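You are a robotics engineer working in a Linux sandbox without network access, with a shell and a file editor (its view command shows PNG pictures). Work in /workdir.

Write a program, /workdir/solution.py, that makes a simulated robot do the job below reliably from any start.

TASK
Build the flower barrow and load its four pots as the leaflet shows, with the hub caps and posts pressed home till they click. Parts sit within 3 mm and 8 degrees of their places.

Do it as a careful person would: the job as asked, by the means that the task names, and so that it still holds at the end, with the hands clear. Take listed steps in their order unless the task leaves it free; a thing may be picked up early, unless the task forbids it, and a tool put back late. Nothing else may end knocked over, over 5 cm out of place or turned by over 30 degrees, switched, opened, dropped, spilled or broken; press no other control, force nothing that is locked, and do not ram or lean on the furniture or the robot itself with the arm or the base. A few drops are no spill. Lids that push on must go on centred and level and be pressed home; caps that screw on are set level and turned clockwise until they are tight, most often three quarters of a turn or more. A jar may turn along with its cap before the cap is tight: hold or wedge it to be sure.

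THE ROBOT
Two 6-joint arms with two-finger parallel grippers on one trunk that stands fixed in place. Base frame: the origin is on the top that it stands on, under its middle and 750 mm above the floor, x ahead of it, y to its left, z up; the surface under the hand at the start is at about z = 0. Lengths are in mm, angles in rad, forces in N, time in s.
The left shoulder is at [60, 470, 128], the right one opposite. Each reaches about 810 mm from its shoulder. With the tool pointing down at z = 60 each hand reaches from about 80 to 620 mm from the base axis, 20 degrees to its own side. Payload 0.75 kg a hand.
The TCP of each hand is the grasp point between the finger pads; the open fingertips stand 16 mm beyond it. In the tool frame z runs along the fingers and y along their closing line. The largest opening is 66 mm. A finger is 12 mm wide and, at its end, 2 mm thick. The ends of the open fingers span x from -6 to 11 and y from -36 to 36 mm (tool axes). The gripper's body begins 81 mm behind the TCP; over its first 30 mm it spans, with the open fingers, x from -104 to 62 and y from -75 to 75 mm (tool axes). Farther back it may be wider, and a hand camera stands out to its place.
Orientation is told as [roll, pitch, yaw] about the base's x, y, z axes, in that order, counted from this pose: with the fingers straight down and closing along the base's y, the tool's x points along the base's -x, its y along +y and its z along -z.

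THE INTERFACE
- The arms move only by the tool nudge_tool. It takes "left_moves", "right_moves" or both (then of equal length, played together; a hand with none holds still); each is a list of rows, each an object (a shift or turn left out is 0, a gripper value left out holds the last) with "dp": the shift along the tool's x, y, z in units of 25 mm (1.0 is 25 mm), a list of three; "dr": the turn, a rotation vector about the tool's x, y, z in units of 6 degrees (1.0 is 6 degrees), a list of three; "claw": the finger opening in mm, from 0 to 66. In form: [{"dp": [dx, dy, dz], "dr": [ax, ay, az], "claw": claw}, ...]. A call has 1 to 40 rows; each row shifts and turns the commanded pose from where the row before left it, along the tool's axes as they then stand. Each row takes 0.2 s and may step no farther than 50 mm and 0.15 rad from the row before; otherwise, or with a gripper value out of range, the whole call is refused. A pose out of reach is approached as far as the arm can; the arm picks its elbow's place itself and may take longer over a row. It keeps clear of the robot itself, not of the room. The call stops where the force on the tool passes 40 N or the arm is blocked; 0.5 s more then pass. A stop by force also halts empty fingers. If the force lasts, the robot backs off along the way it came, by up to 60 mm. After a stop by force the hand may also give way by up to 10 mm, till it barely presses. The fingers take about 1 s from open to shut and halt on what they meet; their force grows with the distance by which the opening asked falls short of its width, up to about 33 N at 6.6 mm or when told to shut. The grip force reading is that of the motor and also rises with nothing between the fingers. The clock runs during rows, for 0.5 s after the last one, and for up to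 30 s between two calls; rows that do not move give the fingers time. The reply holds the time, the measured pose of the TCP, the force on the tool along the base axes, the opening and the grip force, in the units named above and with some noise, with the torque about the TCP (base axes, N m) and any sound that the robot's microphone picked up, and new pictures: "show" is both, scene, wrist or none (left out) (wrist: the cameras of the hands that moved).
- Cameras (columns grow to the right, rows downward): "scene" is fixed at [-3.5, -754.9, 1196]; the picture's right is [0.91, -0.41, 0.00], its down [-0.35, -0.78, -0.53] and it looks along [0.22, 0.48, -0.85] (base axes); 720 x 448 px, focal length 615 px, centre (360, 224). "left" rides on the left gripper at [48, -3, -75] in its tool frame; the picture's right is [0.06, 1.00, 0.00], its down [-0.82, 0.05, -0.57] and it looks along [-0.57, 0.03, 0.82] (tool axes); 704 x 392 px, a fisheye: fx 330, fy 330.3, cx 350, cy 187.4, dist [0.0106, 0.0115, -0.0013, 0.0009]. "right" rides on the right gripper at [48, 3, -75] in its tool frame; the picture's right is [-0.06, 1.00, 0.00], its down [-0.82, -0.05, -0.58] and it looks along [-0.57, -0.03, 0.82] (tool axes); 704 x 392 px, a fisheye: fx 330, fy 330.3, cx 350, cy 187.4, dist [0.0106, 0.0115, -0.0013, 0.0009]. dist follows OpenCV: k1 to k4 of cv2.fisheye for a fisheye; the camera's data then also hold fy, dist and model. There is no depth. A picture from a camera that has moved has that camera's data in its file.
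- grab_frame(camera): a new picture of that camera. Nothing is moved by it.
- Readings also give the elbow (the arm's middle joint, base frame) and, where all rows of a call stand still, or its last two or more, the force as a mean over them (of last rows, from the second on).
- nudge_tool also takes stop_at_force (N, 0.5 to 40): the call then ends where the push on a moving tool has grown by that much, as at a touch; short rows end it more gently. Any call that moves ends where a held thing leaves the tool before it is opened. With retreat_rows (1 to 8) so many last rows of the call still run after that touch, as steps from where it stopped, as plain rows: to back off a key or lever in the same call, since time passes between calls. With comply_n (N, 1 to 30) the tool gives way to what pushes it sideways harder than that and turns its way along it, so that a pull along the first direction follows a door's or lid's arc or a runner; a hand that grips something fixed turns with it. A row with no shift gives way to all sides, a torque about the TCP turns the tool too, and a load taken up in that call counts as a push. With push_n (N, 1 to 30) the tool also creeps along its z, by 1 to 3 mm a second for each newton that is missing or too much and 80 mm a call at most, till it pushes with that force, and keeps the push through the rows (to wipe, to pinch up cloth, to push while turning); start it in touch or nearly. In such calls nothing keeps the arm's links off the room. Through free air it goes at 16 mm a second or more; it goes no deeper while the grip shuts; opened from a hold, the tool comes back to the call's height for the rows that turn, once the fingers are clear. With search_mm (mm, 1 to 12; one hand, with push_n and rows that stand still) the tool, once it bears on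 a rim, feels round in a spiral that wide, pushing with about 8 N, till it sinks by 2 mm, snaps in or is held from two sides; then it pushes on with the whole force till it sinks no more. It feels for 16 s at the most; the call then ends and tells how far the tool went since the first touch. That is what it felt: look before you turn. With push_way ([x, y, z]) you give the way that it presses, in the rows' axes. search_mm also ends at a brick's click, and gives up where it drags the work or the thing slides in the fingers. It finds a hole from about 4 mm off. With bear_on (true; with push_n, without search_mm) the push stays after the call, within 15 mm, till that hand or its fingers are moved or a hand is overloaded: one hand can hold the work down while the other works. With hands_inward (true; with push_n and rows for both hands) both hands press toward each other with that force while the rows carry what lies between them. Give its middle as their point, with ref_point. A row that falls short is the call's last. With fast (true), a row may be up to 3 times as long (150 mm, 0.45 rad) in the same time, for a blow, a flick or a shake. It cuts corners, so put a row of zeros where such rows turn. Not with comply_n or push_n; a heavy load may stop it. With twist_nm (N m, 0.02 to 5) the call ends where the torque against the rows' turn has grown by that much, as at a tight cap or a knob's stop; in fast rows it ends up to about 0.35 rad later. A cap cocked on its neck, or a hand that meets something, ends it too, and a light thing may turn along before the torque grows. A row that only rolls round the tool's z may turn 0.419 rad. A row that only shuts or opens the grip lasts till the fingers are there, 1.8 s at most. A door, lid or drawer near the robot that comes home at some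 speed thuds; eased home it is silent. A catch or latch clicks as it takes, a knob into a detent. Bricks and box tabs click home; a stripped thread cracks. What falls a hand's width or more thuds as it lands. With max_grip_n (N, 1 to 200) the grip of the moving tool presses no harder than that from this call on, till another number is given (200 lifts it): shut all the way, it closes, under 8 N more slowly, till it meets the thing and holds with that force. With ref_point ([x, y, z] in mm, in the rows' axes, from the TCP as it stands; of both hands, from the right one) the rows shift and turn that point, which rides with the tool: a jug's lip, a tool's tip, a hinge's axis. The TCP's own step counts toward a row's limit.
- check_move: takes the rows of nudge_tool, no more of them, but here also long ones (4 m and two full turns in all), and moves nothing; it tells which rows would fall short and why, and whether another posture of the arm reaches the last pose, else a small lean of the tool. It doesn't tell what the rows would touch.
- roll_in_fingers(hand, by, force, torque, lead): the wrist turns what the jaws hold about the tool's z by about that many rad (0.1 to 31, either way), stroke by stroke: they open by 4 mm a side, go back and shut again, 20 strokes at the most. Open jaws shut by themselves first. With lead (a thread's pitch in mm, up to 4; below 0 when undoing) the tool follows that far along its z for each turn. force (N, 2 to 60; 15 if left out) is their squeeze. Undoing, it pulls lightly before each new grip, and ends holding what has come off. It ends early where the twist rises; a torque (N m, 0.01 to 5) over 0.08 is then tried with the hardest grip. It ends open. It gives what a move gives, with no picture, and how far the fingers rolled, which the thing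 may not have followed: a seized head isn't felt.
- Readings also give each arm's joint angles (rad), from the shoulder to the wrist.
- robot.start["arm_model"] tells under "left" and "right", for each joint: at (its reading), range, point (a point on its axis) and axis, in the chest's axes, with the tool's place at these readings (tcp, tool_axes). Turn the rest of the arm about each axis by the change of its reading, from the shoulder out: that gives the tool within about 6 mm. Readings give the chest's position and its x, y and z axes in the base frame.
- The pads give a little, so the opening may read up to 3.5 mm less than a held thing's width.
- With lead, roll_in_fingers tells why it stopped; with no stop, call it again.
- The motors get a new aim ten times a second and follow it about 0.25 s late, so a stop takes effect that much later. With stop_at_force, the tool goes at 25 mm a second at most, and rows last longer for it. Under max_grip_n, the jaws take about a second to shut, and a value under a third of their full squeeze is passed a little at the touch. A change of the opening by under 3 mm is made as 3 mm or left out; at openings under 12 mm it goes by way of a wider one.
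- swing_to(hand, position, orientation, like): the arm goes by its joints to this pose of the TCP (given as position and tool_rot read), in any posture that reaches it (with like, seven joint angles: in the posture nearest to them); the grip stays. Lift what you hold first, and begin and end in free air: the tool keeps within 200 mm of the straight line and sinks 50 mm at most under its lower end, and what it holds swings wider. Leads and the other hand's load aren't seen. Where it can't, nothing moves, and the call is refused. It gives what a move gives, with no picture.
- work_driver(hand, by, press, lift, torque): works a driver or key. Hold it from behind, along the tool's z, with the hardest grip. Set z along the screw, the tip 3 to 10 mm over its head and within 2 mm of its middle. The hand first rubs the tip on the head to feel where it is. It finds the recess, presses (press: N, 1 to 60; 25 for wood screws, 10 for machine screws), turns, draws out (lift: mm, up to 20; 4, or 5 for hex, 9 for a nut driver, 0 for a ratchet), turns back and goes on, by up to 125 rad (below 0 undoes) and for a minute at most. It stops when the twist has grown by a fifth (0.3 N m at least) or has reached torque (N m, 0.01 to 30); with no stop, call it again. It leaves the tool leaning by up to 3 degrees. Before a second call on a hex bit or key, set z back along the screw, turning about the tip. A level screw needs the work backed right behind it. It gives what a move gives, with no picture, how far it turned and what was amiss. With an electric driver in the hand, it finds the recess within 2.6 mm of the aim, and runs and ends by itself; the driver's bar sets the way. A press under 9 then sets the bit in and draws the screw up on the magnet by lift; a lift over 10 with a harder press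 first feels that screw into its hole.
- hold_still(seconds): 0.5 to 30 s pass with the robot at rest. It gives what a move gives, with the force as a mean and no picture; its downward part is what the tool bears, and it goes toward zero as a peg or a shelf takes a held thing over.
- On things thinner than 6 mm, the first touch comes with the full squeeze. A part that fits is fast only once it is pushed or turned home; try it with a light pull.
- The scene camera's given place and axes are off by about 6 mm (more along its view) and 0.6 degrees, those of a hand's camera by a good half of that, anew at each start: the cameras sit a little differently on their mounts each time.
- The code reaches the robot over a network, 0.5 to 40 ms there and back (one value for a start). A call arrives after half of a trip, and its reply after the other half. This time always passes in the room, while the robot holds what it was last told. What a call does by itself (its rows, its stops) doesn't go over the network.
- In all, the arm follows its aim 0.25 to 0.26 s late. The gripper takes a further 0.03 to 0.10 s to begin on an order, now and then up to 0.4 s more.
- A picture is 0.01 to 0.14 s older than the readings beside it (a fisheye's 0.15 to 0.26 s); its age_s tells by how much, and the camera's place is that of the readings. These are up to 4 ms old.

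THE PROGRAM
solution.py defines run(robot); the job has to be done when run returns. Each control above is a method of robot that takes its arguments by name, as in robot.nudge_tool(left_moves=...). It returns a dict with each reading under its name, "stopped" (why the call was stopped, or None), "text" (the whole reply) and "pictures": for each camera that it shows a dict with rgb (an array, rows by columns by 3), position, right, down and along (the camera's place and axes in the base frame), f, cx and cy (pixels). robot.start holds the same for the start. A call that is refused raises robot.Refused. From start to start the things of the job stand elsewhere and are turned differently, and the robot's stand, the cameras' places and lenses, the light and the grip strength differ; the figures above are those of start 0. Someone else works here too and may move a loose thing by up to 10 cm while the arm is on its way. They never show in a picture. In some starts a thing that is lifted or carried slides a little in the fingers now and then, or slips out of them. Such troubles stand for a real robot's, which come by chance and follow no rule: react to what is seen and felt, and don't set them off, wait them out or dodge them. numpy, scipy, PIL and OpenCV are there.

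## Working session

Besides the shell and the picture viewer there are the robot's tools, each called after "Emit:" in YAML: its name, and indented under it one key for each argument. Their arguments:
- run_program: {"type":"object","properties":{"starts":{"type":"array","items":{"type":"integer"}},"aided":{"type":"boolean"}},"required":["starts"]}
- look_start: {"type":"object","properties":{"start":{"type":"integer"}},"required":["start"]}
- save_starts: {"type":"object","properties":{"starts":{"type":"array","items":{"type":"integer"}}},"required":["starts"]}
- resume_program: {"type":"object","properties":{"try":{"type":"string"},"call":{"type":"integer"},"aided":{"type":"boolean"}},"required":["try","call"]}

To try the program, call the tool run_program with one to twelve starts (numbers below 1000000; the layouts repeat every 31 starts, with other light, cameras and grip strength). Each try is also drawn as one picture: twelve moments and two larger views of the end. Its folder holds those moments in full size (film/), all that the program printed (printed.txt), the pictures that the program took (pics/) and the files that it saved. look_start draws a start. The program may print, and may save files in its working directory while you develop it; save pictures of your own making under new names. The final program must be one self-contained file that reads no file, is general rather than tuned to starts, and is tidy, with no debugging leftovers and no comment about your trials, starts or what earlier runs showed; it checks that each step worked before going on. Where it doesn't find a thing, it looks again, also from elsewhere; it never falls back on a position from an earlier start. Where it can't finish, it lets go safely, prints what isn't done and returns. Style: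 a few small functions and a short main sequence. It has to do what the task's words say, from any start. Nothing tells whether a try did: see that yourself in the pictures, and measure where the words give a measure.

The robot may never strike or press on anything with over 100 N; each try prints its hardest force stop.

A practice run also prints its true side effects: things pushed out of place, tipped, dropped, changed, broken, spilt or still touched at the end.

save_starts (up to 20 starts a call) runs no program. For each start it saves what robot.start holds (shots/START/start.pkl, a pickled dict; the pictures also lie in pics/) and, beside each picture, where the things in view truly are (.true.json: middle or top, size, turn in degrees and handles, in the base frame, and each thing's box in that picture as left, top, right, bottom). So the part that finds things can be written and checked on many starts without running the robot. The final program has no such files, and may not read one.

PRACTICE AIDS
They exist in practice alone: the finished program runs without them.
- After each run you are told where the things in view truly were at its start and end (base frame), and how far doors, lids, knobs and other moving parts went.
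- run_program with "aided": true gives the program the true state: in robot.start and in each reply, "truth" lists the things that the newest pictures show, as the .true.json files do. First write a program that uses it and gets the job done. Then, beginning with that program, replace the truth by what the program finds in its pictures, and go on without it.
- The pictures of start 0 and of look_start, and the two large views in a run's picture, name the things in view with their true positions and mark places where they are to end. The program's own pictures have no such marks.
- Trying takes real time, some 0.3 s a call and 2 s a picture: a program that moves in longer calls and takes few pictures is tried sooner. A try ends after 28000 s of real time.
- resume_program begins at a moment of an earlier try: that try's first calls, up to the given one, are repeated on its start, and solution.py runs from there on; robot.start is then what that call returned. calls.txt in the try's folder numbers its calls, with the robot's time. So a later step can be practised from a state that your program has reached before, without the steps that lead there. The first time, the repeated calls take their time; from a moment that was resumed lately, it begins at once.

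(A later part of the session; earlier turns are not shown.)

```bash
cd /workdir; cat src/i_main.py; cat dev/t40.py dev/t41.py
```

```text
# ---------------------------------------------------------------- building

TRIES = 10


def do_job(cell, job):
    """Picks a part up, fits it while the other hand holds the barrow, and checks it."""
    fitting, part = Fitting(cell, job), cell[job.name]
    empty_hands(cell, part)
    cell.handled = part
    if fitting.lodged() and (fitting.clicked or not part.kind.snaps) and fitting.home():
        return
    lodged = fitting.lodged()
    way = plan_job(cell, job, lodged) or make_way(cell, job) or plan_job(cell, job, lodged := fitting.lodged())
    if way is None:
        raise Trouble(f"there is no way to fit the {job.name}")
    arm, helper = way.arm, way.arm.mate
    way.take(cell, part, lodged)
    if job.steady_at:
        if not lodged and clearance(helper.filled([cell["body"].pose @ way.steadying], OPEN), arm.filled([arm.pose], OPEN)) < 70:
            cell.park(arm)
        touch(cell, helper, way.steadying)
        helper.push(-Z, job.weight, 12, bear_on=True)
    fitting.fit(lodged)
    if job.steady_at:
        helper.relax()
        withdraw(helper, 0)
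    if not fitting.home(helper if part.kind is AWNING else arm):
        raise Trouble(f"the {job.name} isn't home")
    if job.steady_at:
        cell.park_both()


def press_posts(cell):
    """Presses on the awning's ridge, toward either end, till the posts that it has loosened have clicked home again."""
    body, awning = cell["body"], cell["awning"]
    for spot in RIDGE * 3:
        if awning.parent is body and len(cell.clicks) < PUSH_FITS:
            site = Site(body.pose, [thing for thing in cell.standing() if thing not in (body, awning)])
            ways = [(score, hold, arm) for arm in cell.arms for score, hold, _ in site.steadyings(arm, (spot,))]
            for _, hold, arm in sorted(ways, key=first)[-1:]:
                cell.park(arm.mate)
                touch(cell, arm, hold)
                press_till_click(cell, arm)
                withdraw(arm, 0)


def draw_back(cell):
    """Raises the hands and parks them; a part that has left the fingers counts as lost."""
    for arm in cell.arms:
        arm.relax()
    for arm in sorted(cell.arms, key=lambda arm: not cell.load(arm)):
        load = cell.load(arm)
        if load:
            arm.set_claw(0)
        if load and arm.width < 0.5:
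            load.put(level(load.pose), None)
            load.lost = True
        higher = arm.backward(backed_off(arm.pose))
        higher = higher if comfort(higher) > -0.05 else raised(arm, arm.joints, arm.pose[2, 3] + 45)
        if higher is not None and arm.pose[2, 3] < 250:
            arm.shunned.append(arm.joints)
            arm.follow(between(arm, [arm.joints, higher]), free=False)
        if not cell.load(arm):
            arm.set_claw(OPEN)
    cell.park_both()


def recover(cell):
    """After a trouble: draws the hands back, and finds the body and whatever else may have moved."""
    draw_back(cell)
    for arm in cell.arms:
        if cell.load(arm) and sight_load(cell, arm.look(), cell.load(arm)).quality < 0.4:
            shed(cell, arm)
            cell.park(arm)
    doubtful = [cell["body"], cell.handled, cell.handled.root]
    survey(cell, [t for t in cell.standing() if t in doubtful or t.lost and t.pose[2, 3] > -500])


def persist(cell, step):
    """Does a step; after a trouble it recovers and tries again."""
    for attempt in range(TRIES):
        try:
            if attempt:
                recover(cell)
            return step()
        except Trouble:
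            if attempt == TRIES - 1:
                raise


def get_ready(cell):
    """Calibrates the cameras and the joints, and finds everything on the table."""
    for arm in cell.arms:
        cell.park(arm)
        calibrate_mount(arm)
    survey(cell, [cell["body"]])
    persist(cell, lambda: calibrate_joints(cell))
    persist(cell, lambda: examine(cell, cell["body"]))
    persist(cell, lambda: survey(cell, [cell[name] for name in ON_TABLE], 5))
    cell.things.remove(cell["unseen"])
    cell.ready = True


def match_caps(cell):
    """Names the caps so that each lies toward the side of the barrow that it is for."""
    one, two = cell["cap 1"], cell["cap 2"]
    if (one.pose - two.pose)[:3, 3] @ cell["body"].pose[:3, 1] < 0:
        one.name, two.name = two.name, one.name


def build(cell):
    get_ready(cell)
    persist(cell, lambda: make_room(cell))
    match_caps(cell)
    for job in JOBS:
        persist(cell, lambda: do_job(cell, job))
        cell.done.append(job)
        persist(cell, lambda: press_posts(cell))
        del cell.clicks[Fitting(cell, job).clicks:]
        for arm in cell.arms:
            arm.shunned.clear()


def run(robot):
    cell = Cell(robot)
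    try:
        build(cell)
    except Trouble as trouble:
        print(f"Gave up, as {trouble}. Not done: {', '.join(job.name for job in JOBS if job not in cell.done)}.")
    for step in draw_back, empty_hands, draw_back:
        with suppress(Trouble):
            step(cell)
import os; os.environ['OMP_NUM_THREADS']='1'; os.environ['OPENBLAS_NUM_THREADS']='1'
import sys,pickle,time,numpy as np,pk,wrap,barrow as B
np.set_printoptions(precision=1,suppress=True,linewidth=200)
def state(run,s,call,job):
    d=pickle.load(open(f'/workdir/runs/{run}_start{s}/state_{call}.pkl','rb')); c=pk.newcell(); wrap.loadcell(c,d['cell'])
    names=[j.name for j in B.JOBS]; c.done=B.JOBS[:names.index(job)]; return c,B.JOBS[names.index(job)]
if __name__=='__main__':
    c,job=state('027',120,239,'cap 1'); part=c['cap 1']
    for t in c.things: print(t.name,t.pose[:3,3],np.degrees(B.heading(t.pose)).round(),getattr(t.parent,'name',None))
    print(part.pose)
    for without in [],[c['body']]:
        print([(round(s,1),w.arm.name,w.drawback) for s,w in B.takes(c,part,without)])
    print('body takes',[(round(s,1),w.arm.name,w.drawback) for s,w in B.takes(c,c['body'])])
    site=B.site_of(c,job)
    print([(round(site.rate_fitting(job,part.kind,w,15),1),w.arm.name,w.drawback) for w in B.all_ways(c,part.kind)][:30])
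    jobs=B.JOBS[B.JOBS.index(job):]
    takers={j.name:B.takers_of(c,j,j is jobs[0]) for j in jobs}
    things=c.standing([c['body']]); spot=B.level(c['body'].pose)
    print([t.name for t in B.in_the_way(things,spot)])
    for j in jobs: print(j.name,len(takers[j.name][1]),B.rate_site(B.Site(spot,things),[j],takers)[0])
import dry,sys,time,numpy as np,barrow as B,t40
c,job=t40.state('027',120,239,'cap 1')
for k in range(4):
    t=time.time(); dry.out.clear()
    try: B.do_job(c,job); print('ok',dry.out,time.time()-t); break
    except B.Trouble as e: print(e,dry.out,c['body'].pose[:3,3],c['cap 1'].pose[:3,2:].T,time.time()-t)
```

```bash
cd /workdir; cat src/g_skills.py
```

```text
# ---------------------------------------------------------------- handling

RISE = 1.2  # how far a hand rides up when it presses sideways


def backed_off(tool, share=1.0):
    return shift(z=22 * share) @ tool @ shift(z=-28 * share)


def eyeing(tool):
    """The pose from which the camera sees what the fingers are to take."""
    return shift(z=20) @ tool @ shift(16, 0, -45)


def take_poses(tool):
    return [tool, backed_off(tool, 0.5), eyeing(tool)]


def put_poses(kind, place, hold):
    """The tool's poses with the part in its place, before it, and after letting go."""
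    return [place @ hold, shift(z=40) @ place @ shift(z=kind.depth + 11) @ hold, backed_off(place @ hold)]


def ease(arm, room, poses, opening):
    """How well the hand can take these poses, by clearance, joint range and past troubles; below 0 it can't."""
    joints = [arm.backward(pose) for pose in poses] if poses[0][2, 2] < -0.4 else [None]
    room_to_move = min(map(comfort, joints))
    if room_to_move < 0 or abs(np.diff(joints, axis=0)).max() > 0.7:
        return -1.0
    hand, gap = hand_balls(min(OPEN, round(opening))), min(14.0, *map(foot_gap, poses))
    for q in joints:
        balls = arm.balls(q, hand)
        gap = min(gap, room.gap(balls, fine=True, table=False))
        if gap < 0 or (balls[:, 2] < balls[:, 3] - 1).any():
            return -1.0
    troubles = sum(norm(joints[0] - other) < 0.5 for other in arm.shunned)
    return (gap + 30 * min(room_to_move, 0.45) - 4 * poses[0][2, 2]) * 0.7 ** troubles


def take_hold(cell, arm, part, hold, width):
    """Closes the fingers on a part, with the tool at this pose in the part's axes."""
    if arm.claw != OPEN:
        arm.set_claw(OPEN)
    part.ground()
    cell.handled = part
    cell.travel(arm, eyeing(part.pose @ hold))
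    view = arm.look()
    carried = isinstance(part.parent, Thing) and sight(cell, view, part.parent, LOOSE, 10).good
    fallen = part.parent is None and part.pose[2, 2] < 0.95
    if not sight(cell, view, part, NUDGED if carried else LYING if fallen else LOOSE, 5 if carried else 10, alone=True).good:
        raise Trouble(f"the {part.name} isn't where it was")
    opening = min(OPEN, width + part.kind.play)
    if opening < OPEN:
        arm.set_claw(opening)
    arm.settle(backed_off(part.pose @ hold, 0.45), 2, 2, lax=Z)
    arm.settle(part.pose @ hold, 1.6, 3)
    arm.set_claw(0)
    if not max(0.5, width - 5) < arm.width < width + 4:
        withdraw(arm, opening)
        raise Trouble(f"the fingers didn't close on the {part.name}")
    part.put(part.pose, arm)
    part.local = shift(y=-apply(part.local @ hold, PINCH)[1]) @ part.local


def lift(arm):
    arm.slide(shift(z=14) @ arm.pose, 4, free=False, rest=0)
    arm.slide(shift(z=25) @ arm.pose)


def withdraw(arm, opening):
    arm.set_claw(min(OPEN, opening))
    arm.slide(backed_off(arm.pose, 0.5), 6, free=False, rest=0)
    arm.slide(backed_off(arm.pose, 0.8))


def set_down(cell, arm, thing, spot):
    def tool(height):
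        return shift(z=height) @ spot @ inverse(thing.local)

    cell.travel(arm, tool(22))
    sight_load(cell, arm.look(), thing)
    arm.settle(tool(6), 2.5, 2)
    arm.slide(tool(-1.5), 3, free=False)
    thing.put(shift(*(thing.pose - spot)[:2, 3]) @ spot, None)
    withdraw(arm, arm.width + 7)


def shed(cell, arm):
    """Lowers what a hand holds onto a free spot till it touches, and lets go; the thing then counts as lost."""
    thing, hand, room = cell.load(arm), cell.laden_hand(arm), Room(cell.standing())
    tools = [shift(x, -y * arm.side, hand[:, 2].max() + 30) @ DOWN for x, y in product(range(200, 450, 40), range(100, 450, 40))]
    cell.travel(arm, max(tools, key=lambda tool: min(90, room.gap(move_balls(tool, hand), table=False)) - apart(tool, arm.pose) / 50))
    arm.push(-Z, 4, 28)
    arm.relax()
    thing.put(level(thing.pose), None)
    thing.lost = True
    withdraw(arm, OPEN)


def touch(cell, arm, hold):
    """Sets shut fingertips on the barrow."""
    body = cell["body"]
    if arm.claw != OPEN:
        arm.set_claw(OPEN)
    cell.travel(arm, backed_off(body.pose @ hold, 1.5))
    if not sight(cell, arm.look(), body, LOOSE, 15).good:
        raise Trouble("the body isn't where it was")
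    arm.set_claw(0)
    arm.settle(shift(z=8) @ body.pose @ hold, 2.5, 2)
    arm.slide(body.pose @ hold, 3, free=False, rest=0)


def press_till_click(cell, arm):
    """Presses straight down, ever harder, till all push fits have clicked, and eases off the same way."""
    spot, lead, forces = arm.pose, np.zeros(3), [5, 11, 17, 22, 26, 30, 33]
    while forces:
        arm.press([(shift(*lead) @ spot, -forces[0] * Z)])
        lead += 0.7 * (apply(spot, PINCH) - apply(arm.pose, PINCH)) * [1, 1, 0]
        forces = forces[1:] if len(cell.clicks) < PUSH_FITS else []
    arm.press([(shift(*lead * share) @ spot, -17 * share * Z) for share in (1, 0.5, 0)] + [(shift(z=8) @ spot, 0 * Z)])


class Fitting:
    """A part on its way into its seat on a base."""

    def __init__(self, cell, job):
        self.cell, self.job, self.part, self.base = cell, job, cell[job.name], cell[job.base]
        self.kind, self.misses, self.on_posts = self.part.kind, [], self.part.kind in (AWNING, SIGN)
        self.clicks = sum(cell[j.name].kind.snaps for j in JOBS[:JOBS.index(job) + 1])

    @property
    def arm(self):
        return self.part.parent

    @property
    def place(self):
        return self.base.pose @ self.job.seat

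    @property
    def inward(self):
        return -self.place[:3, 2]

    @property
    def pegs(self):
        return apply(self.part.local, self.kind.pegs)

    @property
    def clicked(self):
        """Whether all push fits up to this one have been heard to click home."""
        return len(self.cell.clicks) >= self.clicks

    def tool(self, out, aside=(0, 0), skew=0.0):
        """The tool's pose with the part so far out of its seat."""
        return self.place @ shift(*aside, out) @ spin("z", skew) @ inverse(self.part.local)

    def offsets(self):
        """Where the pegs are, in the seat's axes, from where they belong."""
        return apply(inverse(self.place) @ self.part.pose, self.kind.pegs) - self.kind.pegs

    def entered(self):
        offsets, upright = self.offsets(), -self.inward @ self.part.pose[:3, 2] > 0.95
        return bool(upright and -5 < offsets[:, 2].max() < self.kind.depth - 3.5 and norm(offsets[:, :2]).max() < 4)

    def lodged(self):
        """Tells whether the part, left to itself, has its pegs in their holes; it is then given the axes of its seat."""
        if self.part.parent in self.cell.arms:
            return False
        self.part.local = self.part.local @ max(self.kind.spins, key=lambda s: (inverse(self.place) @ self.part.pose @ s).trace())
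        if self.entered():
            self.part.put(self.part.pose, self.base)
        return self.entered()

    def look(self):
        """Corrects how the part lies in the fingers and where the base is."""
        view = self.arm.look()
        held = sight_load(self.cell, view, self.part, *(END_ON, ()) if self.kind in (RAIL, SIGN) else ())
        if self.kind is AWNING:
            self.watch()
        else:
            base = sight(self.cell, view, self.base, NUDGED)
            if base.quality < 0.65:
                base = sight(self.cell, view, self.base, SHOVED, 16)
            if not (base.good or base.hidden):
                raise Trouble(f"the {self.base.name} isn't where it was")
        if held.quality < 0.3 or self.kind is AWNING and not held.good:
            raise Trouble(f"the {self.part.name} lies askew in the fingers")

    def watch(self):
        """Has the other hand see where the base is under the part, which hides it from its own camera."""
        view = self.arm.mate.look()
        part = search(self.cell, view, self.part, WATCHED, 8)
        view.pose = shift(*(self.part.pose - part.pose)[:3, 3]) @ view.pose
        self.base.ground()
        if not (part.good and sight(self.cell, view, self.base, WATCHED_BASE, 16).good):
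            raise Trouble(f"the {self.base.name} isn't where it was")

    def witness(self):
        """Has the other hand look across the part, which its own camera sees end on; tells whether that saw it."""
        cell, part = self.cell, self.part
        view = look_at(cell, [part, self.base], [self.arm.mate], (200, 320), self.arm.pose[:3, 1]).look()
        base = search(cell, view, self.base, ROUGH, 10)
        view.pose = self.base.pose @ inverse(base.pose) @ view.pose
        return base.good and (sight_rail(cell, view, part) if self.kind is RAIL else sight_load(cell, view, part, SIDE_ON).good)

    def approach(self):
        """Brings the part near its seat, and sees how the two lie to each other."""
        cell, arm, self.misses = self.cell, self.arm, []
        self.base.ground()
        cell.travel(arm, shift(z=32) @ self.tool(self.kind.depth + 11))
        if self.kind is AWNING:
            look_at(cell, [self.part, self.base, cell["post 1"], cell["post 2"]], [arm.mate], (270, 380), clearance=55)
            return self.look()
        view = arm.look()
        seen = sight_load(cell, view, self.part, *(END_ON, ()) if self.kind is RAIL else ()).good
        if not sight(cell, view, self.base, LOOSE, 16).good:
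            raise Trouble(f"the {self.base.name} isn't where it was")
        if self.kind in (RAIL, SIGN):
            seen = self.witness() or self.witness()
            cell.park(arm.mate)
        if not seen:
            raise Trouble(f"the {self.part.name} lies askew in the fingers")

    def doubt(self):
        """How far off the pegs may be across their holes: most of all along the camera's sight."""
        ray = unit(apply(inverse(self.place), self.arm.view.pose[:3, 3]) - self.kind.pegs.mean(0))[:2]
        return 1.4 * np.eye(2) + np.outer(ray, ray) * (self.kind is not AWNING)

    def likeliest(self):
        """Where the hole most likely is, given where the pegs have missed it."""
        grid = np.array(list(product(np.arange(-3.9, 4, 0.3), repeat=2)))
        odds = np.exp(-norm((grid - self.part.lure) @ np.linalg.inv(self.doubt())) ** 2 / 1.5)
        for miss in self.misses:
            odds *= 1 - 0.7 * np.exp(-norm(grid - miss) ** 2 / 1.5)
        return grid[odds.argmax()]

    def lower(self, aside):
        """Lets the part down in short steps, each aimed anew so as not to bend the posts, till it is well in or held up."""
        for sunk in (-0.5, 2, 4.5, 7):
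            self.arm.slide(self.tool(self.kind.depth - sunk, aside), free=False)
            if self.offsets()[:, 2].mean() > self.kind.depth - sunk + 3:
                break

    def wiggle(self, aside):
        """Presses the pegs on their holes and, till they go in, rubs them round."""
        arm, depth, push, skew = self.arm, self.kind.depth, self.job.touch * self.inward, 1.2 * (len(self.kind.pegs) > 1)
        ring = [self.tool(depth - 2, aside + self.doubt() @ [cos(a), sin(a)], skew * sin(a * 1.5)) for a in np.arange(1, 12) * pi / 4]
        for poses in ring[:6], ring[6:] + [self.tool(depth - 2, aside)]:
            if not self.entered():
                arm.press([(pose, push) for pose in poses], self.pegs.mean(0))

    def peck(self):
        """Sets the pegs on their holes and feels for these; tells whether they went in."""
        arm, depth, aside, push = self.arm, self.kind.depth, self.likeliest(), self.job.touch * self.inward
        for out in (11, 7.5, 4.5):
            arm.slide(self.tool(depth + out, aside))
        self.look()
        arm.settle(self.tool(depth + 2.5, aside), 0.9, 4, self.pegs, self.inward)
        aside, held = aside - RISE * Z @ self.place[:3, :2], self.pegs[0]
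        if self.on_posts:
            self.lower(aside)
        else:
            steps = [(self.tool(depth - 2, aside), k * push) for k in (0, 0.3, 0.6, 1)]
            arm.press([(self.tool(depth + 0.5, aside), 0 * push)] + steps, self.pegs.mean(0))
        tried = self.offsets()[:, :2].mean(0)
        if self.kind is not AWNING:
            self.wiggle(aside)
        if self.kind.snaps:
            arm.push(self.inward, 7, 6, comply_n=2)
        self.look()
        if self.entered() or self.kind.snaps and self.clicked:
            return True
        self.misses.append(tried)
        if self.kind is CAP:  # the axle turns its mouth toward itself
            self.part.lure = np.clip(self.part.lure + arm.pose[:3, :3] @ (self.pegs[0] - held) @ self.place[:3, :2] / 2, -2, 2)
        self.back_out()
        return False

    def back_out(self):
        """Draws the part clear of its seat, if it is near."""
        offsets = self.offsets()
        if max(norm(offsets[:, :2]).min(), offsets[:, 2].min()) < self.kind.depth + 12:
            self.arm.relax()
            self.arm.slide(shift(*self.inward * min(-2, offsets[:, 2].min() - self.kind.depth - 6)) @ self.arm.pose, 4, free=False)

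    def insert(self):
        """Finds the holes with the pegs, in a few rounds of tries."""
        for _ in range(2):
            self.approach()
            if any(self.peck() for _ in range(4)):
                return
        raise Trouble(f"the {self.part.name} didn't go in")

    def push_home(self, again):
        """Pushes the part in, ever harder, till it is home; a push fit has to click. A cap slides in the fingers, so one push is all."""
        part = self.part
        for attempt in range(again, again + (1 if self.kind is CAP else 3)):
            self.arm.push(self.inward, min(30, 18 + 5 * attempt) if self.kind.snaps else 4 + 3 * attempt, comply_n=2)
            if self.kind is POST:  # it can't sink past its seat, so the fingers have slid down it
                part.local = part.local @ shift(z=max(0, -self.offsets()[0, 2]))
            self.look()
            if self.clicked if self.kind.snaps else self.offsets()[:, 2].max() < 1.5:
                return
            if not self.entered():
                raise Trouble(f"the {part.name} has missed its seat")
        if self.kind is POST and part.tumbled:
            self.back_out()
            part.local = part.local @ shift(z=105) @ OVER
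            raise Trouble(f"the {part.name} is upside down")

    def let_go(self):
        arm = self.arm
        if not self.on_posts:
            arm.relax()
        self.part.homes.append((self.base, self.job.seat))
        self.part.put(self.place if self.on_posts or self.kind.snaps and self.clicked else self.part.pose, self.base)
        withdraw(arm, arm.width + 7)
        arm.set_claw(OPEN)

    def fit(self, lodged):
        """Takes the held part home and lets go; after a trouble it leaves the part clear of its seat, or home."""
        try:
            if not lodged:
                self.insert()
            if lodged or not self.on_posts:
                self.push_home(lodged)
        except Trouble:
            if not (self.kind.snaps and self.clicked):
                self.back_out()
                raise
        self.let_go()

    def home(self, arm=None):
        """Looks whether the part sits in its place, first with this hand from where it is; a push fit must have clicked."""
        cell, part, rail = self.cell, self.part, self.kind is RAIL
        for attempt in range(3):
            if attempt or rail or not arm:
                arm = look_at(cell, [part, self.base], cell.free_arms, across=self.place[:3, 1] if rail else None)
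            view = arm.look()
            seen = sight(cell, view, self.base, LOOSE, 10).good and (
                sight_rail(cell, view, part, 3) if rail else sight(cell, view, part, SEATED, 6, alone=True).good)
            if seen and abs(self.offsets()).max() < (4.4 if rail else 2.8) and -self.inward @ part.pose[:3, 2] > cos(radians(6)):
                if self.clicked or not self.kind.snaps:
                    part.local = self.job.seat
                return self.clicked or not self.kind.snaps
        return False
```

```bash
cd /workdir; cat src/e_things.py
```

```text
# ---------------------------------------------------------------- the things

UPRIGHT = [np.eye(4)]
ROUND = [spin("z", a) for a in range(0, 360, 15)]
EITHER_WAY = ROUND[::12]
LEANS = (0, 12, -12, 24, -24)
FLAT, OVER = spin("x", 90), spin("x", 180)


class Kind:
    """What parts of one sort have in common.

    bulk: rough boxes (x, y and z ranges) or upright cylinders (radius, z range) to keep clear of
    grips: the ways to hold it, as (tool pose in its axes, width there, drawback)
    spins: the turns that leave it looking the same
    rests: the tilts at which it can be laid down, and falls: others at which a fall may leave it
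    pegs: the points that must meet their holes, and depth: how far these go in
    play: how much wider than the part the fingers open to take it
    snaps: whether it clicks home
    """

    def __init__(self, shape, bulk, grips=(), spins=EITHER_WAY, rests=(), falls=(), pegs=(), depth=0, play=14, snaps=False):
        self.shape, self.grips, self.spins = shape, grips, spins
        self.rests, self.falls = ([lying(shape, tilt) for tilt in tilts] for tilts in (rests, falls))
        self.pegs, self.depth, self.play, self.snaps = np.array(pegs, float), depth, play, snaps
        self.bulk, skin = [], Shape(11)
        for *across, zs in bulk:
            ranges = np.array([*across, zs] if len(across) == 2 else [(-across[0], across[0])] * 2 + [zs], float)
            self.bulk.append((shift(*ranges.mean(1)), np.diff(ranges).ravel() / 2, len(across) == 1))
            if len(across) == 2:
                skin.box(*ranges)
            else:
                for z in np.linspace(*zs, 2 + (zs[1] - zs[0]) // 15):
                    skin.ring(z * Z, Z, across[0])
        self.balls = np.c_[skin.points, np.zeros(len(skin.points))]
        self.size = np.ptp(skin.points, axis=0).max() if bulk else 0


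def lying(shape, tilt):
    """The pose of a shape that is tilted about its x and lies on the table, over the origin."""
    _, y, z = apply(spin("x", tilt), shape.points).T
    return shift(0, -(y.min() + y.max()) / 2 * (tilt > 0), -z.min()) @ spin("x", tilt)


def grips(pinch, width, tilts, drawback=0, axes=np.eye(4)):
    """Grips at a point, the first tilt being the best."""
    return [(axes @ grip(pinch, tilt), width, drawback + abs(tilt - tilts[0]) / 5) for tilt in tilts]


def side_grips(width, *heights):
    """Grips from above on a round part that lies on its side."""
    return [way for z in heights for way in grips((0, 0, z), width, (90, -90, 68, -68, 112, -112), 40)]


def flat_grips(width, y, z, *xs):
    """Grips across a plate that lies on either face, toward either end."""
    return [way for x, i, k, tilt in product(xs, SIDES, SIDES, (0, 22, -22))
            for way in grips((i * x, k * y, z + abs(tilt) / 14), width, (tilt,), 15 + abs(tilt), spin("x", 90 * k))]


def awning_grips():
    """Grips across the awning: to set it on its posts, to take it over in the air, and for when it lies on its back."""
    tops = [grips((x, 0, 6.5 + abs(tilt) / 10), 59, (tilt,), abs(x) / 3 + abs(tilt) / 5) for x, tilt in product((0, 45, -45, 85, -85), LEANS)]
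    backs = [grips((x, 0, -6), 59, (45, -45, 15, -15), 35, OVER) for x in (45, -45, 85, -85)]
    return sum(tops + backs, grips((0, 0, 9), 59, (45, -45), 35))


def pot_kind(clay, flowers):
    return Kind(pot_shape(clay, flowers), [(21.5, (0, 36)), (15, (36, 50))], grips((0, 0, 30), 42.5, LEANS + (35, -35)) + side_grips(42.5, 30),
                ROUND, rests=(0, 71), pegs=[(0, 0, 0)], depth=9)


BODY = Kind(body_shape(), [((-120, 120), (-40, 40), (0, 54)), ((-63, -47), (-69, 69), (22, 38)), ((120, 162), (-32, 32), (44, 53))],
            grips((0, 0, 53.5), 20, LEANS, 0, spin("z", 90)) + grips((0, 0, 53.5), 20, LEANS, 0, spin("z", -90)), UPRIGHT, rests=(0,), play=20)
BLOCK = Kind(block_shape(), [((-85, 85), (-100, 100), (0, 18))], rests=(0,))
WHEEL = Kind(wheel_shape(), [(29, (-4, 4))], grips((0, 0, 20), 8, (0,), 0, FLAT) + grips((0, 0, 3.5), 58, (50, 45), 10),
             ROUND + [OVER @ s for s in ROUND], rests=(0,), falls=(90,), pegs=[(0, 0, 0)], depth=16)
CAP = Kind(cap_shape(), [(9, (0, 16))], grips((0, 0, 11.5), 18, (54, 50, 46)) + grips((0, 0, 9), 18, LEANS + (35, -35), 5)
           + grips((0, 0, -6), 18, (45, -45), 30, OVER) + side_grips(18, 7),
           ROUND, rests=(0, 90), falls=(133, 180), pegs=[(0, 0, 0)], depth=8, play=18, snaps=True)
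POTS = {"white pot": pot_kind(PALE, PINK), "blue pot": pot_kind(BLUE, YELLOW),
        "yellow pot": pot_kind(YELLOW, PURPLE), "purple pot": pot_kind(PURPLE, PALE)}
RAIL = Kind(rail_shape(), [((-85, 85), (-3, 3), (-8, 25))],
            [way for x in (0, 50, -50) for way in grips((x, 0, 18), 6, (0, -8, 8), abs(x) / 8)] + flat_grips(24.5, 12, 2, 43.6, 6.2),
            rests=(90,), falls=(0,), pegs=[(65, 0, -8), (-65, 0, -8)], depth=8)
POST = Kind(post_shape(), [(6, (-8, 116))], grips((0, 0, 66), 12, LEANS) + grips((-2, 0, 66), 12, (45,), 28)
            + grips((2, 0, 66), 12, (-45,), 12) + side_grips(12, 54, 22, 84),
            ROUND, rests=(90,), pegs=[(0, 0, -8)], depth=8, play=18, snaps=True)
LYING_POST = post_shape(0.85)  # lit from above, its flanks fade into its shadow
AWNING = Kind(awning_shape(), [((-122, 122), (-30, 30), (0, 23))], awning_grips(),
              rests=(0, 180), pegs=[(108, 0, 11), (-108, 0, 11)], depth=11)
SIGN = Kind(sign_shape(), [((-35, 35), (-2, 2), (-9, 24))],
            [way for x in (0, 16, -16) for way in grips((x, 0, 15), 4, LEANS, abs(x) / 4)] + flat_grips(24, 12, 3, 24),
            rests=(90,), falls=(0,), pegs=[(10, 0, -9), (-10, 0, -9)], depth=9)
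LEAFLET = Kind(leaflet_shape(), [((15 * i, 193), (-213, 213), (0, 29 * i + 29)) for i in range(9)])
STAND = Kind(Shape(), [(48, (0, 110)), ((-250, 15), (-28, 28), (0, 600))])
FOOT = Kind(Shape(), [(104, (0, 18)), (74, (0, 85)), (62, (0, 170)), ((-200, -60), (-52, 52), (0, 65))])
UNSEEN = Kind(Shape(), [((-100, 700), (-650, 650), (0, 140)), ((440, 700), (-340, 340), (0, 200)), ((475, 700), (-340, 340), (0, 265))])
BARROW = Kind(Shape(), [((-122, 122), (-40, 40), (0, 170)), ((-84, -26), (-78, 78), (0, 59)), ((120, 162), (-32, 32), (0, 53))])

ON_TABLE = {"body": BODY, "block": BLOCK, "awning": AWNING, "leaflet": LEAFLET, **POTS, "cap 1": CAP, "cap 2": CAP}
ON_BLOCK = {"wheel 1": (WHEEL, shift(46, 78, 37) @ FLAT), "wheel 2": (WHEEL, shift(-40, 78, 37) @ FLAT),
            "rail 1": (RAIL, shift(0, -75, 20)), "rail 2": (RAIL, shift(0, -30, 20)),
            "post 1": (POST, shift(0, 25, 20)), "post 2": (POST, shift(-55, 25, 20)), "sign": (SIGN, shift(52, 25, 20))}


class Thing:
    """A thing with its pose relative to what carries it: another thing, a hand or (None) the table.

    While it is lost, its pose is where it was last; its homes are the (carrier, pose) that it may have dropped into,
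    and its decoys the poses at which it only seemed to lie. Once it has tumbled, its ends may have been mistaken.
    Its lure is how far, across its seat, that has been felt to lie from where it is seen.
    """

    def __init__(self, name, kind, local=np.eye(4), parent=None, lost=False):
        self.name, self.kind, self.local, self.parent, self.lost = name, kind, local, parent, lost
        self.homes, self.decoys, self.tumbled, self.lure = [(parent, local)] if parent else [], [], False, np.zeros(2)

    @property
    def pose(self):
        return self.local if self.parent is None else self.parent.pose @ self.local

    @property
    def root(self):
        return self.parent.root if isinstance(self.parent, Thing) else self

    def put(self, pose, parent):
        self.local, self.parent = rigid(pose if parent is None else inverse(parent.pose) @ pose), parent

    def rides_on(self, carrier):
        return self is carrier or self.parent is carrier or isinstance(self.parent, Thing) and self.parent.rides_on(carrier)

    def ground(self):
        """Takes out the small tilt and rise that sightings have given to the body or the block under it."""
        if self.root.kind in (BODY, BLOCK) and self.root.parent is None:
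            self.root.local = level(self.root.local)


class Room:
    """What an arm has to keep clear of: the table, these things, and the balls that cover the other arm."""

    def __init__(self, things, others=np.zeros((0, 4))):
        bulk = [(thing.pose @ box, half, round_) for thing in things for box, half, round_ in thing.kind.bulk]
        self.frames = np.array([inverse(box)[:3] for box, _, _ in bulk]).reshape(-1, 3, 4)
        self.halves = np.array([half for _, half, _ in bulk]).reshape(-1, 3)
        self.rounds, self.others = np.array([round_ for _, _, round_ in bulk], bool), others

    def gap(self, balls, fine=False, table=True):
        """The least clearance; if fine, that of small balls counts for more, as fingertips may go near."""
        middle = balls[:, :3].mean(0)
        reach = norm(balls[:, :3] - middle).max() + 70
        near = norm(np.maximum(abs(self.frames @ np.append(middle, 1)) - self.halves, 0)) < reach
        gaps = balls[:, 2] if table else np.full(len(balls), 99.0)
        if near.any():
            local = abs(self.frames[near, :, :3] @ balls[:, :3].T + self.frames[near, :, 3:])
            rounds = self.rounds[near]
            local[rounds, 0], local[rounds, 1] = np.hypot(local[rounds, 0], local[rounds, 1]), 0
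            out = local - self.halves[near, :, None]
            gaps = np.minimum(gaps, (np.sqrt((np.maximum(out, 0) ** 2).sum(1)) + np.minimum(out.max(1), 0)).min(0))
        others = self.others[norm(self.others[:, :3] - middle) < reach + 55]
        if len(others):
            gaps = np.minimum(gaps, (cdist(balls[:, :3], others[:, :3]) - others[:, 3] - 6).min(1))
        gaps = gaps - balls[:, 3]
        return (gaps / np.clip(balls[:, 3] / 6, 0.25, 1)).min() if fine else gaps.min()

    def gap_to(self, thing, pose):
        return self.gap(move_balls(pose, thing.kind.balls), table=False)


class Cell:
    """The two arms and all that is known of the table; clicks has an entry for each push fit that was heard to go home."""

    def __init__(self, robot):
        self.clicks = []
        self.left, self.right = self.arms = Arm(robot, "left", self.clicks), Arm(robot, "right", self.clicks)
        self.left.mate, self.right.mate = self.right, self.left
        self.things = [Thing(name, kind, shift(z=-999), lost=True) for name, kind in ON_TABLE.items()]
        self.things += [Thing(name, kind, slot, self["block"]) for name, (kind, slot) in ON_BLOCK.items()]
        self.things += [Thing("foot", FOOT, shift(*arm.shoulder[:2])) for arm in self.arms]
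        self.things += [Thing("stand", STAND), Thing("unseen", UNSEEN)]
        self.dice, self.ready, self.done, self.handled = np.random.default_rng(0), False, [], self["body"]

    def __getitem__(self, name):
        return next(thing for thing in self.things if thing.name == name)

    def riders(self, carrier):
        return [thing for thing in self.things if thing.rides_on(carrier)]

    def load(self, arm):
        return next((thing for thing in self.things if thing.parent is arm), None)

    @property
    def free_arms(self):
        return [arm for arm in self.arms if not self.load(arm)] or self.arms

    def laden_hand(self, arm):
        back = inverse(arm.pose)
        return np.vstack([hand_balls(round(arm.width))] + [move_balls(back @ t.pose, t.kind.balls) for t in self.riders(arm)])

    def room(self, arm):
        return Room([t for t in self.things if not t.rides_on(arm)], arm.mate.filled([arm.mate.pose], arm.mate.width))

    def standing(self, without=()):
        """The things that no hand holds."""
        return [t for t in self.things if t.root.parent is None and not any(map(t.rides_on, without))]

    def scenery(self, without=()):
        shape = Shape()
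        for thing in self.things:
            if not (thing in without or thing.lost or thing.root.lost):
                shape.include(thing.kind.shape, thing.pose)
        return shape

    def figure(self, thing):
        """A thing's shape with what it carries. Fitted parts add edges, but wheels wobble and pickets are too much alike."""
        shape = copy(LYING_POST if thing.kind is POST and abs(thing.pose[2, 2]) < 0.7 else thing.kind.shape)
        fitted = [job.name for job in self.done if self[job.name].kind not in (WHEEL, RAIL)]
        for rider in self.riders(thing):
            if not (rider is thing or rider.lost):
                shape.include(rider.kind.shape, inverse(thing.pose) @ rider.pose, rider.name in fitted)
        return shape

    def cover(self, view, without=()):
        """Everything that may hide something in a view."""
        return self.scenery(without).include(view.hands)

    def route(self, arm, goal):
        """Joint angles that lead to the goal, clear of everything."""
        room, hand, start = self.room(arm), self.laden_hand(arm), arm.joints

        def gap_at(joints):
            pose = arm.forward(joints)
            return pose, min(room.gap(arm.balls(joints, hand)), foot_gap(pose))

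        def clear(joints, ends=(gap_at(start), gap_at(goal))):
            pose, gap = gap_at(joints)
            return gap > min(14, *(its_gap - 1.5 + 0.15 * apart(pose, end) for end, its_gap in ends))

        def passable(a, b):
            return all(map(clear, self.dice.permutation(between(arm, [a, b]))))

        if passable(start, goal):
            return between(arm, [start, goal])
        trees = [[start]], [[goal]]
        for attempt in range(600):
            mine, theirs = trees[attempt % 2], trees[1 - attempt % 2]
            if attempt < 10:
                way, corner = mine[0], raised(arm, mine[0][0], 110 + 50 * (attempt // 2))
            else:
                way = mine[self.dice.integers(len(mine))]
                corner = withdrawn(arm, way[-1], self.dice)
            if corner is not None and passable(way[-1], corner):
                mine.append(way + [corner])
                for other in sorted(theirs, key=lambda other: len(other) + norm(other[-1] - corner))[:5]:
                    if passable(corner, other[-1]):
                        return between(arm, (mine[-1] + other[::-1])[::1 - 2 * (attempt % 2)])
        raise NoWay(f"the {arm.name} arm finds no clear way")

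    def travel(self, arm, goal):
        joints = arm.backward(goal)
        if comfort(joints) < -0.05:
            raise Trouble(f"the {arm.name} arm can't reach its goal")
        arm.follow(self.route(arm, joints))

    def park(self, arm):
        rest = shift(250, -420 * arm.side, 290) @ DOWN
        if apart(arm.pose, rest) > 40:
            self.travel(arm, rest)

    def park_both(self):
        with suppress(NoWay):
            self.park(self.right)
        self.park(self.left)
        self.park(self.right)


def raised(arm, joints, height):
    """The joints with the tool lifted to this height, drawn in as far as the reach demands."""
    pose = arm.forward(joints)
    inward = unit((arm.shoulder - pose[:3, 3]) * [1, 1, 0])
    for draw in range(0, 160, 10):
        lifted = arm.backward(shift(*draw * inward + max(0, height - pose[2, 3]) * Z) @ pose)
        if height > pose[2, 3] and comfort(lifted) >= min(0, comfort(joints)) and abs(lifted - joints).max() < 1.6:
            return lifted
    return None


def withdrawn(arm, joints, dice):
    """The joints after a random step, most often up, back along the tool or toward the shoulder."""
    pose = arm.forward(joints)
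    ways = np.array([Z, -pose[:3, 2], unit((arm.shoulder - pose[:3, 3]) * [1, 1, 0]), unit(dice.normal(size=3))])
    moved = arm.backward(shift(*dice.random(4) ** 2 * 130 @ ways) @ pose)
    if moved is None or abs(moved - joints).max() > 1.6:
        return None
    return np.clip(moved + dice.normal(0, [0.1, 0, 0, 0.3, 0.3, 0.8]) * (dice.random() < 0.4), LOWEST, HIGHEST)


def between(arm, corners):
    """Short steps from corner to corner, with a pause at each."""
    path = []
    for a, b in zip(corners, corners[1:]):
        count = int(max(apart(arm.forward(a), arm.forward(b)) / 32, abs(b - a).max() / 0.125)) + 1
        path += [a + (b - a) * (i + 1) / count for i in range(count)] + [b]
    return path[:-1]
```

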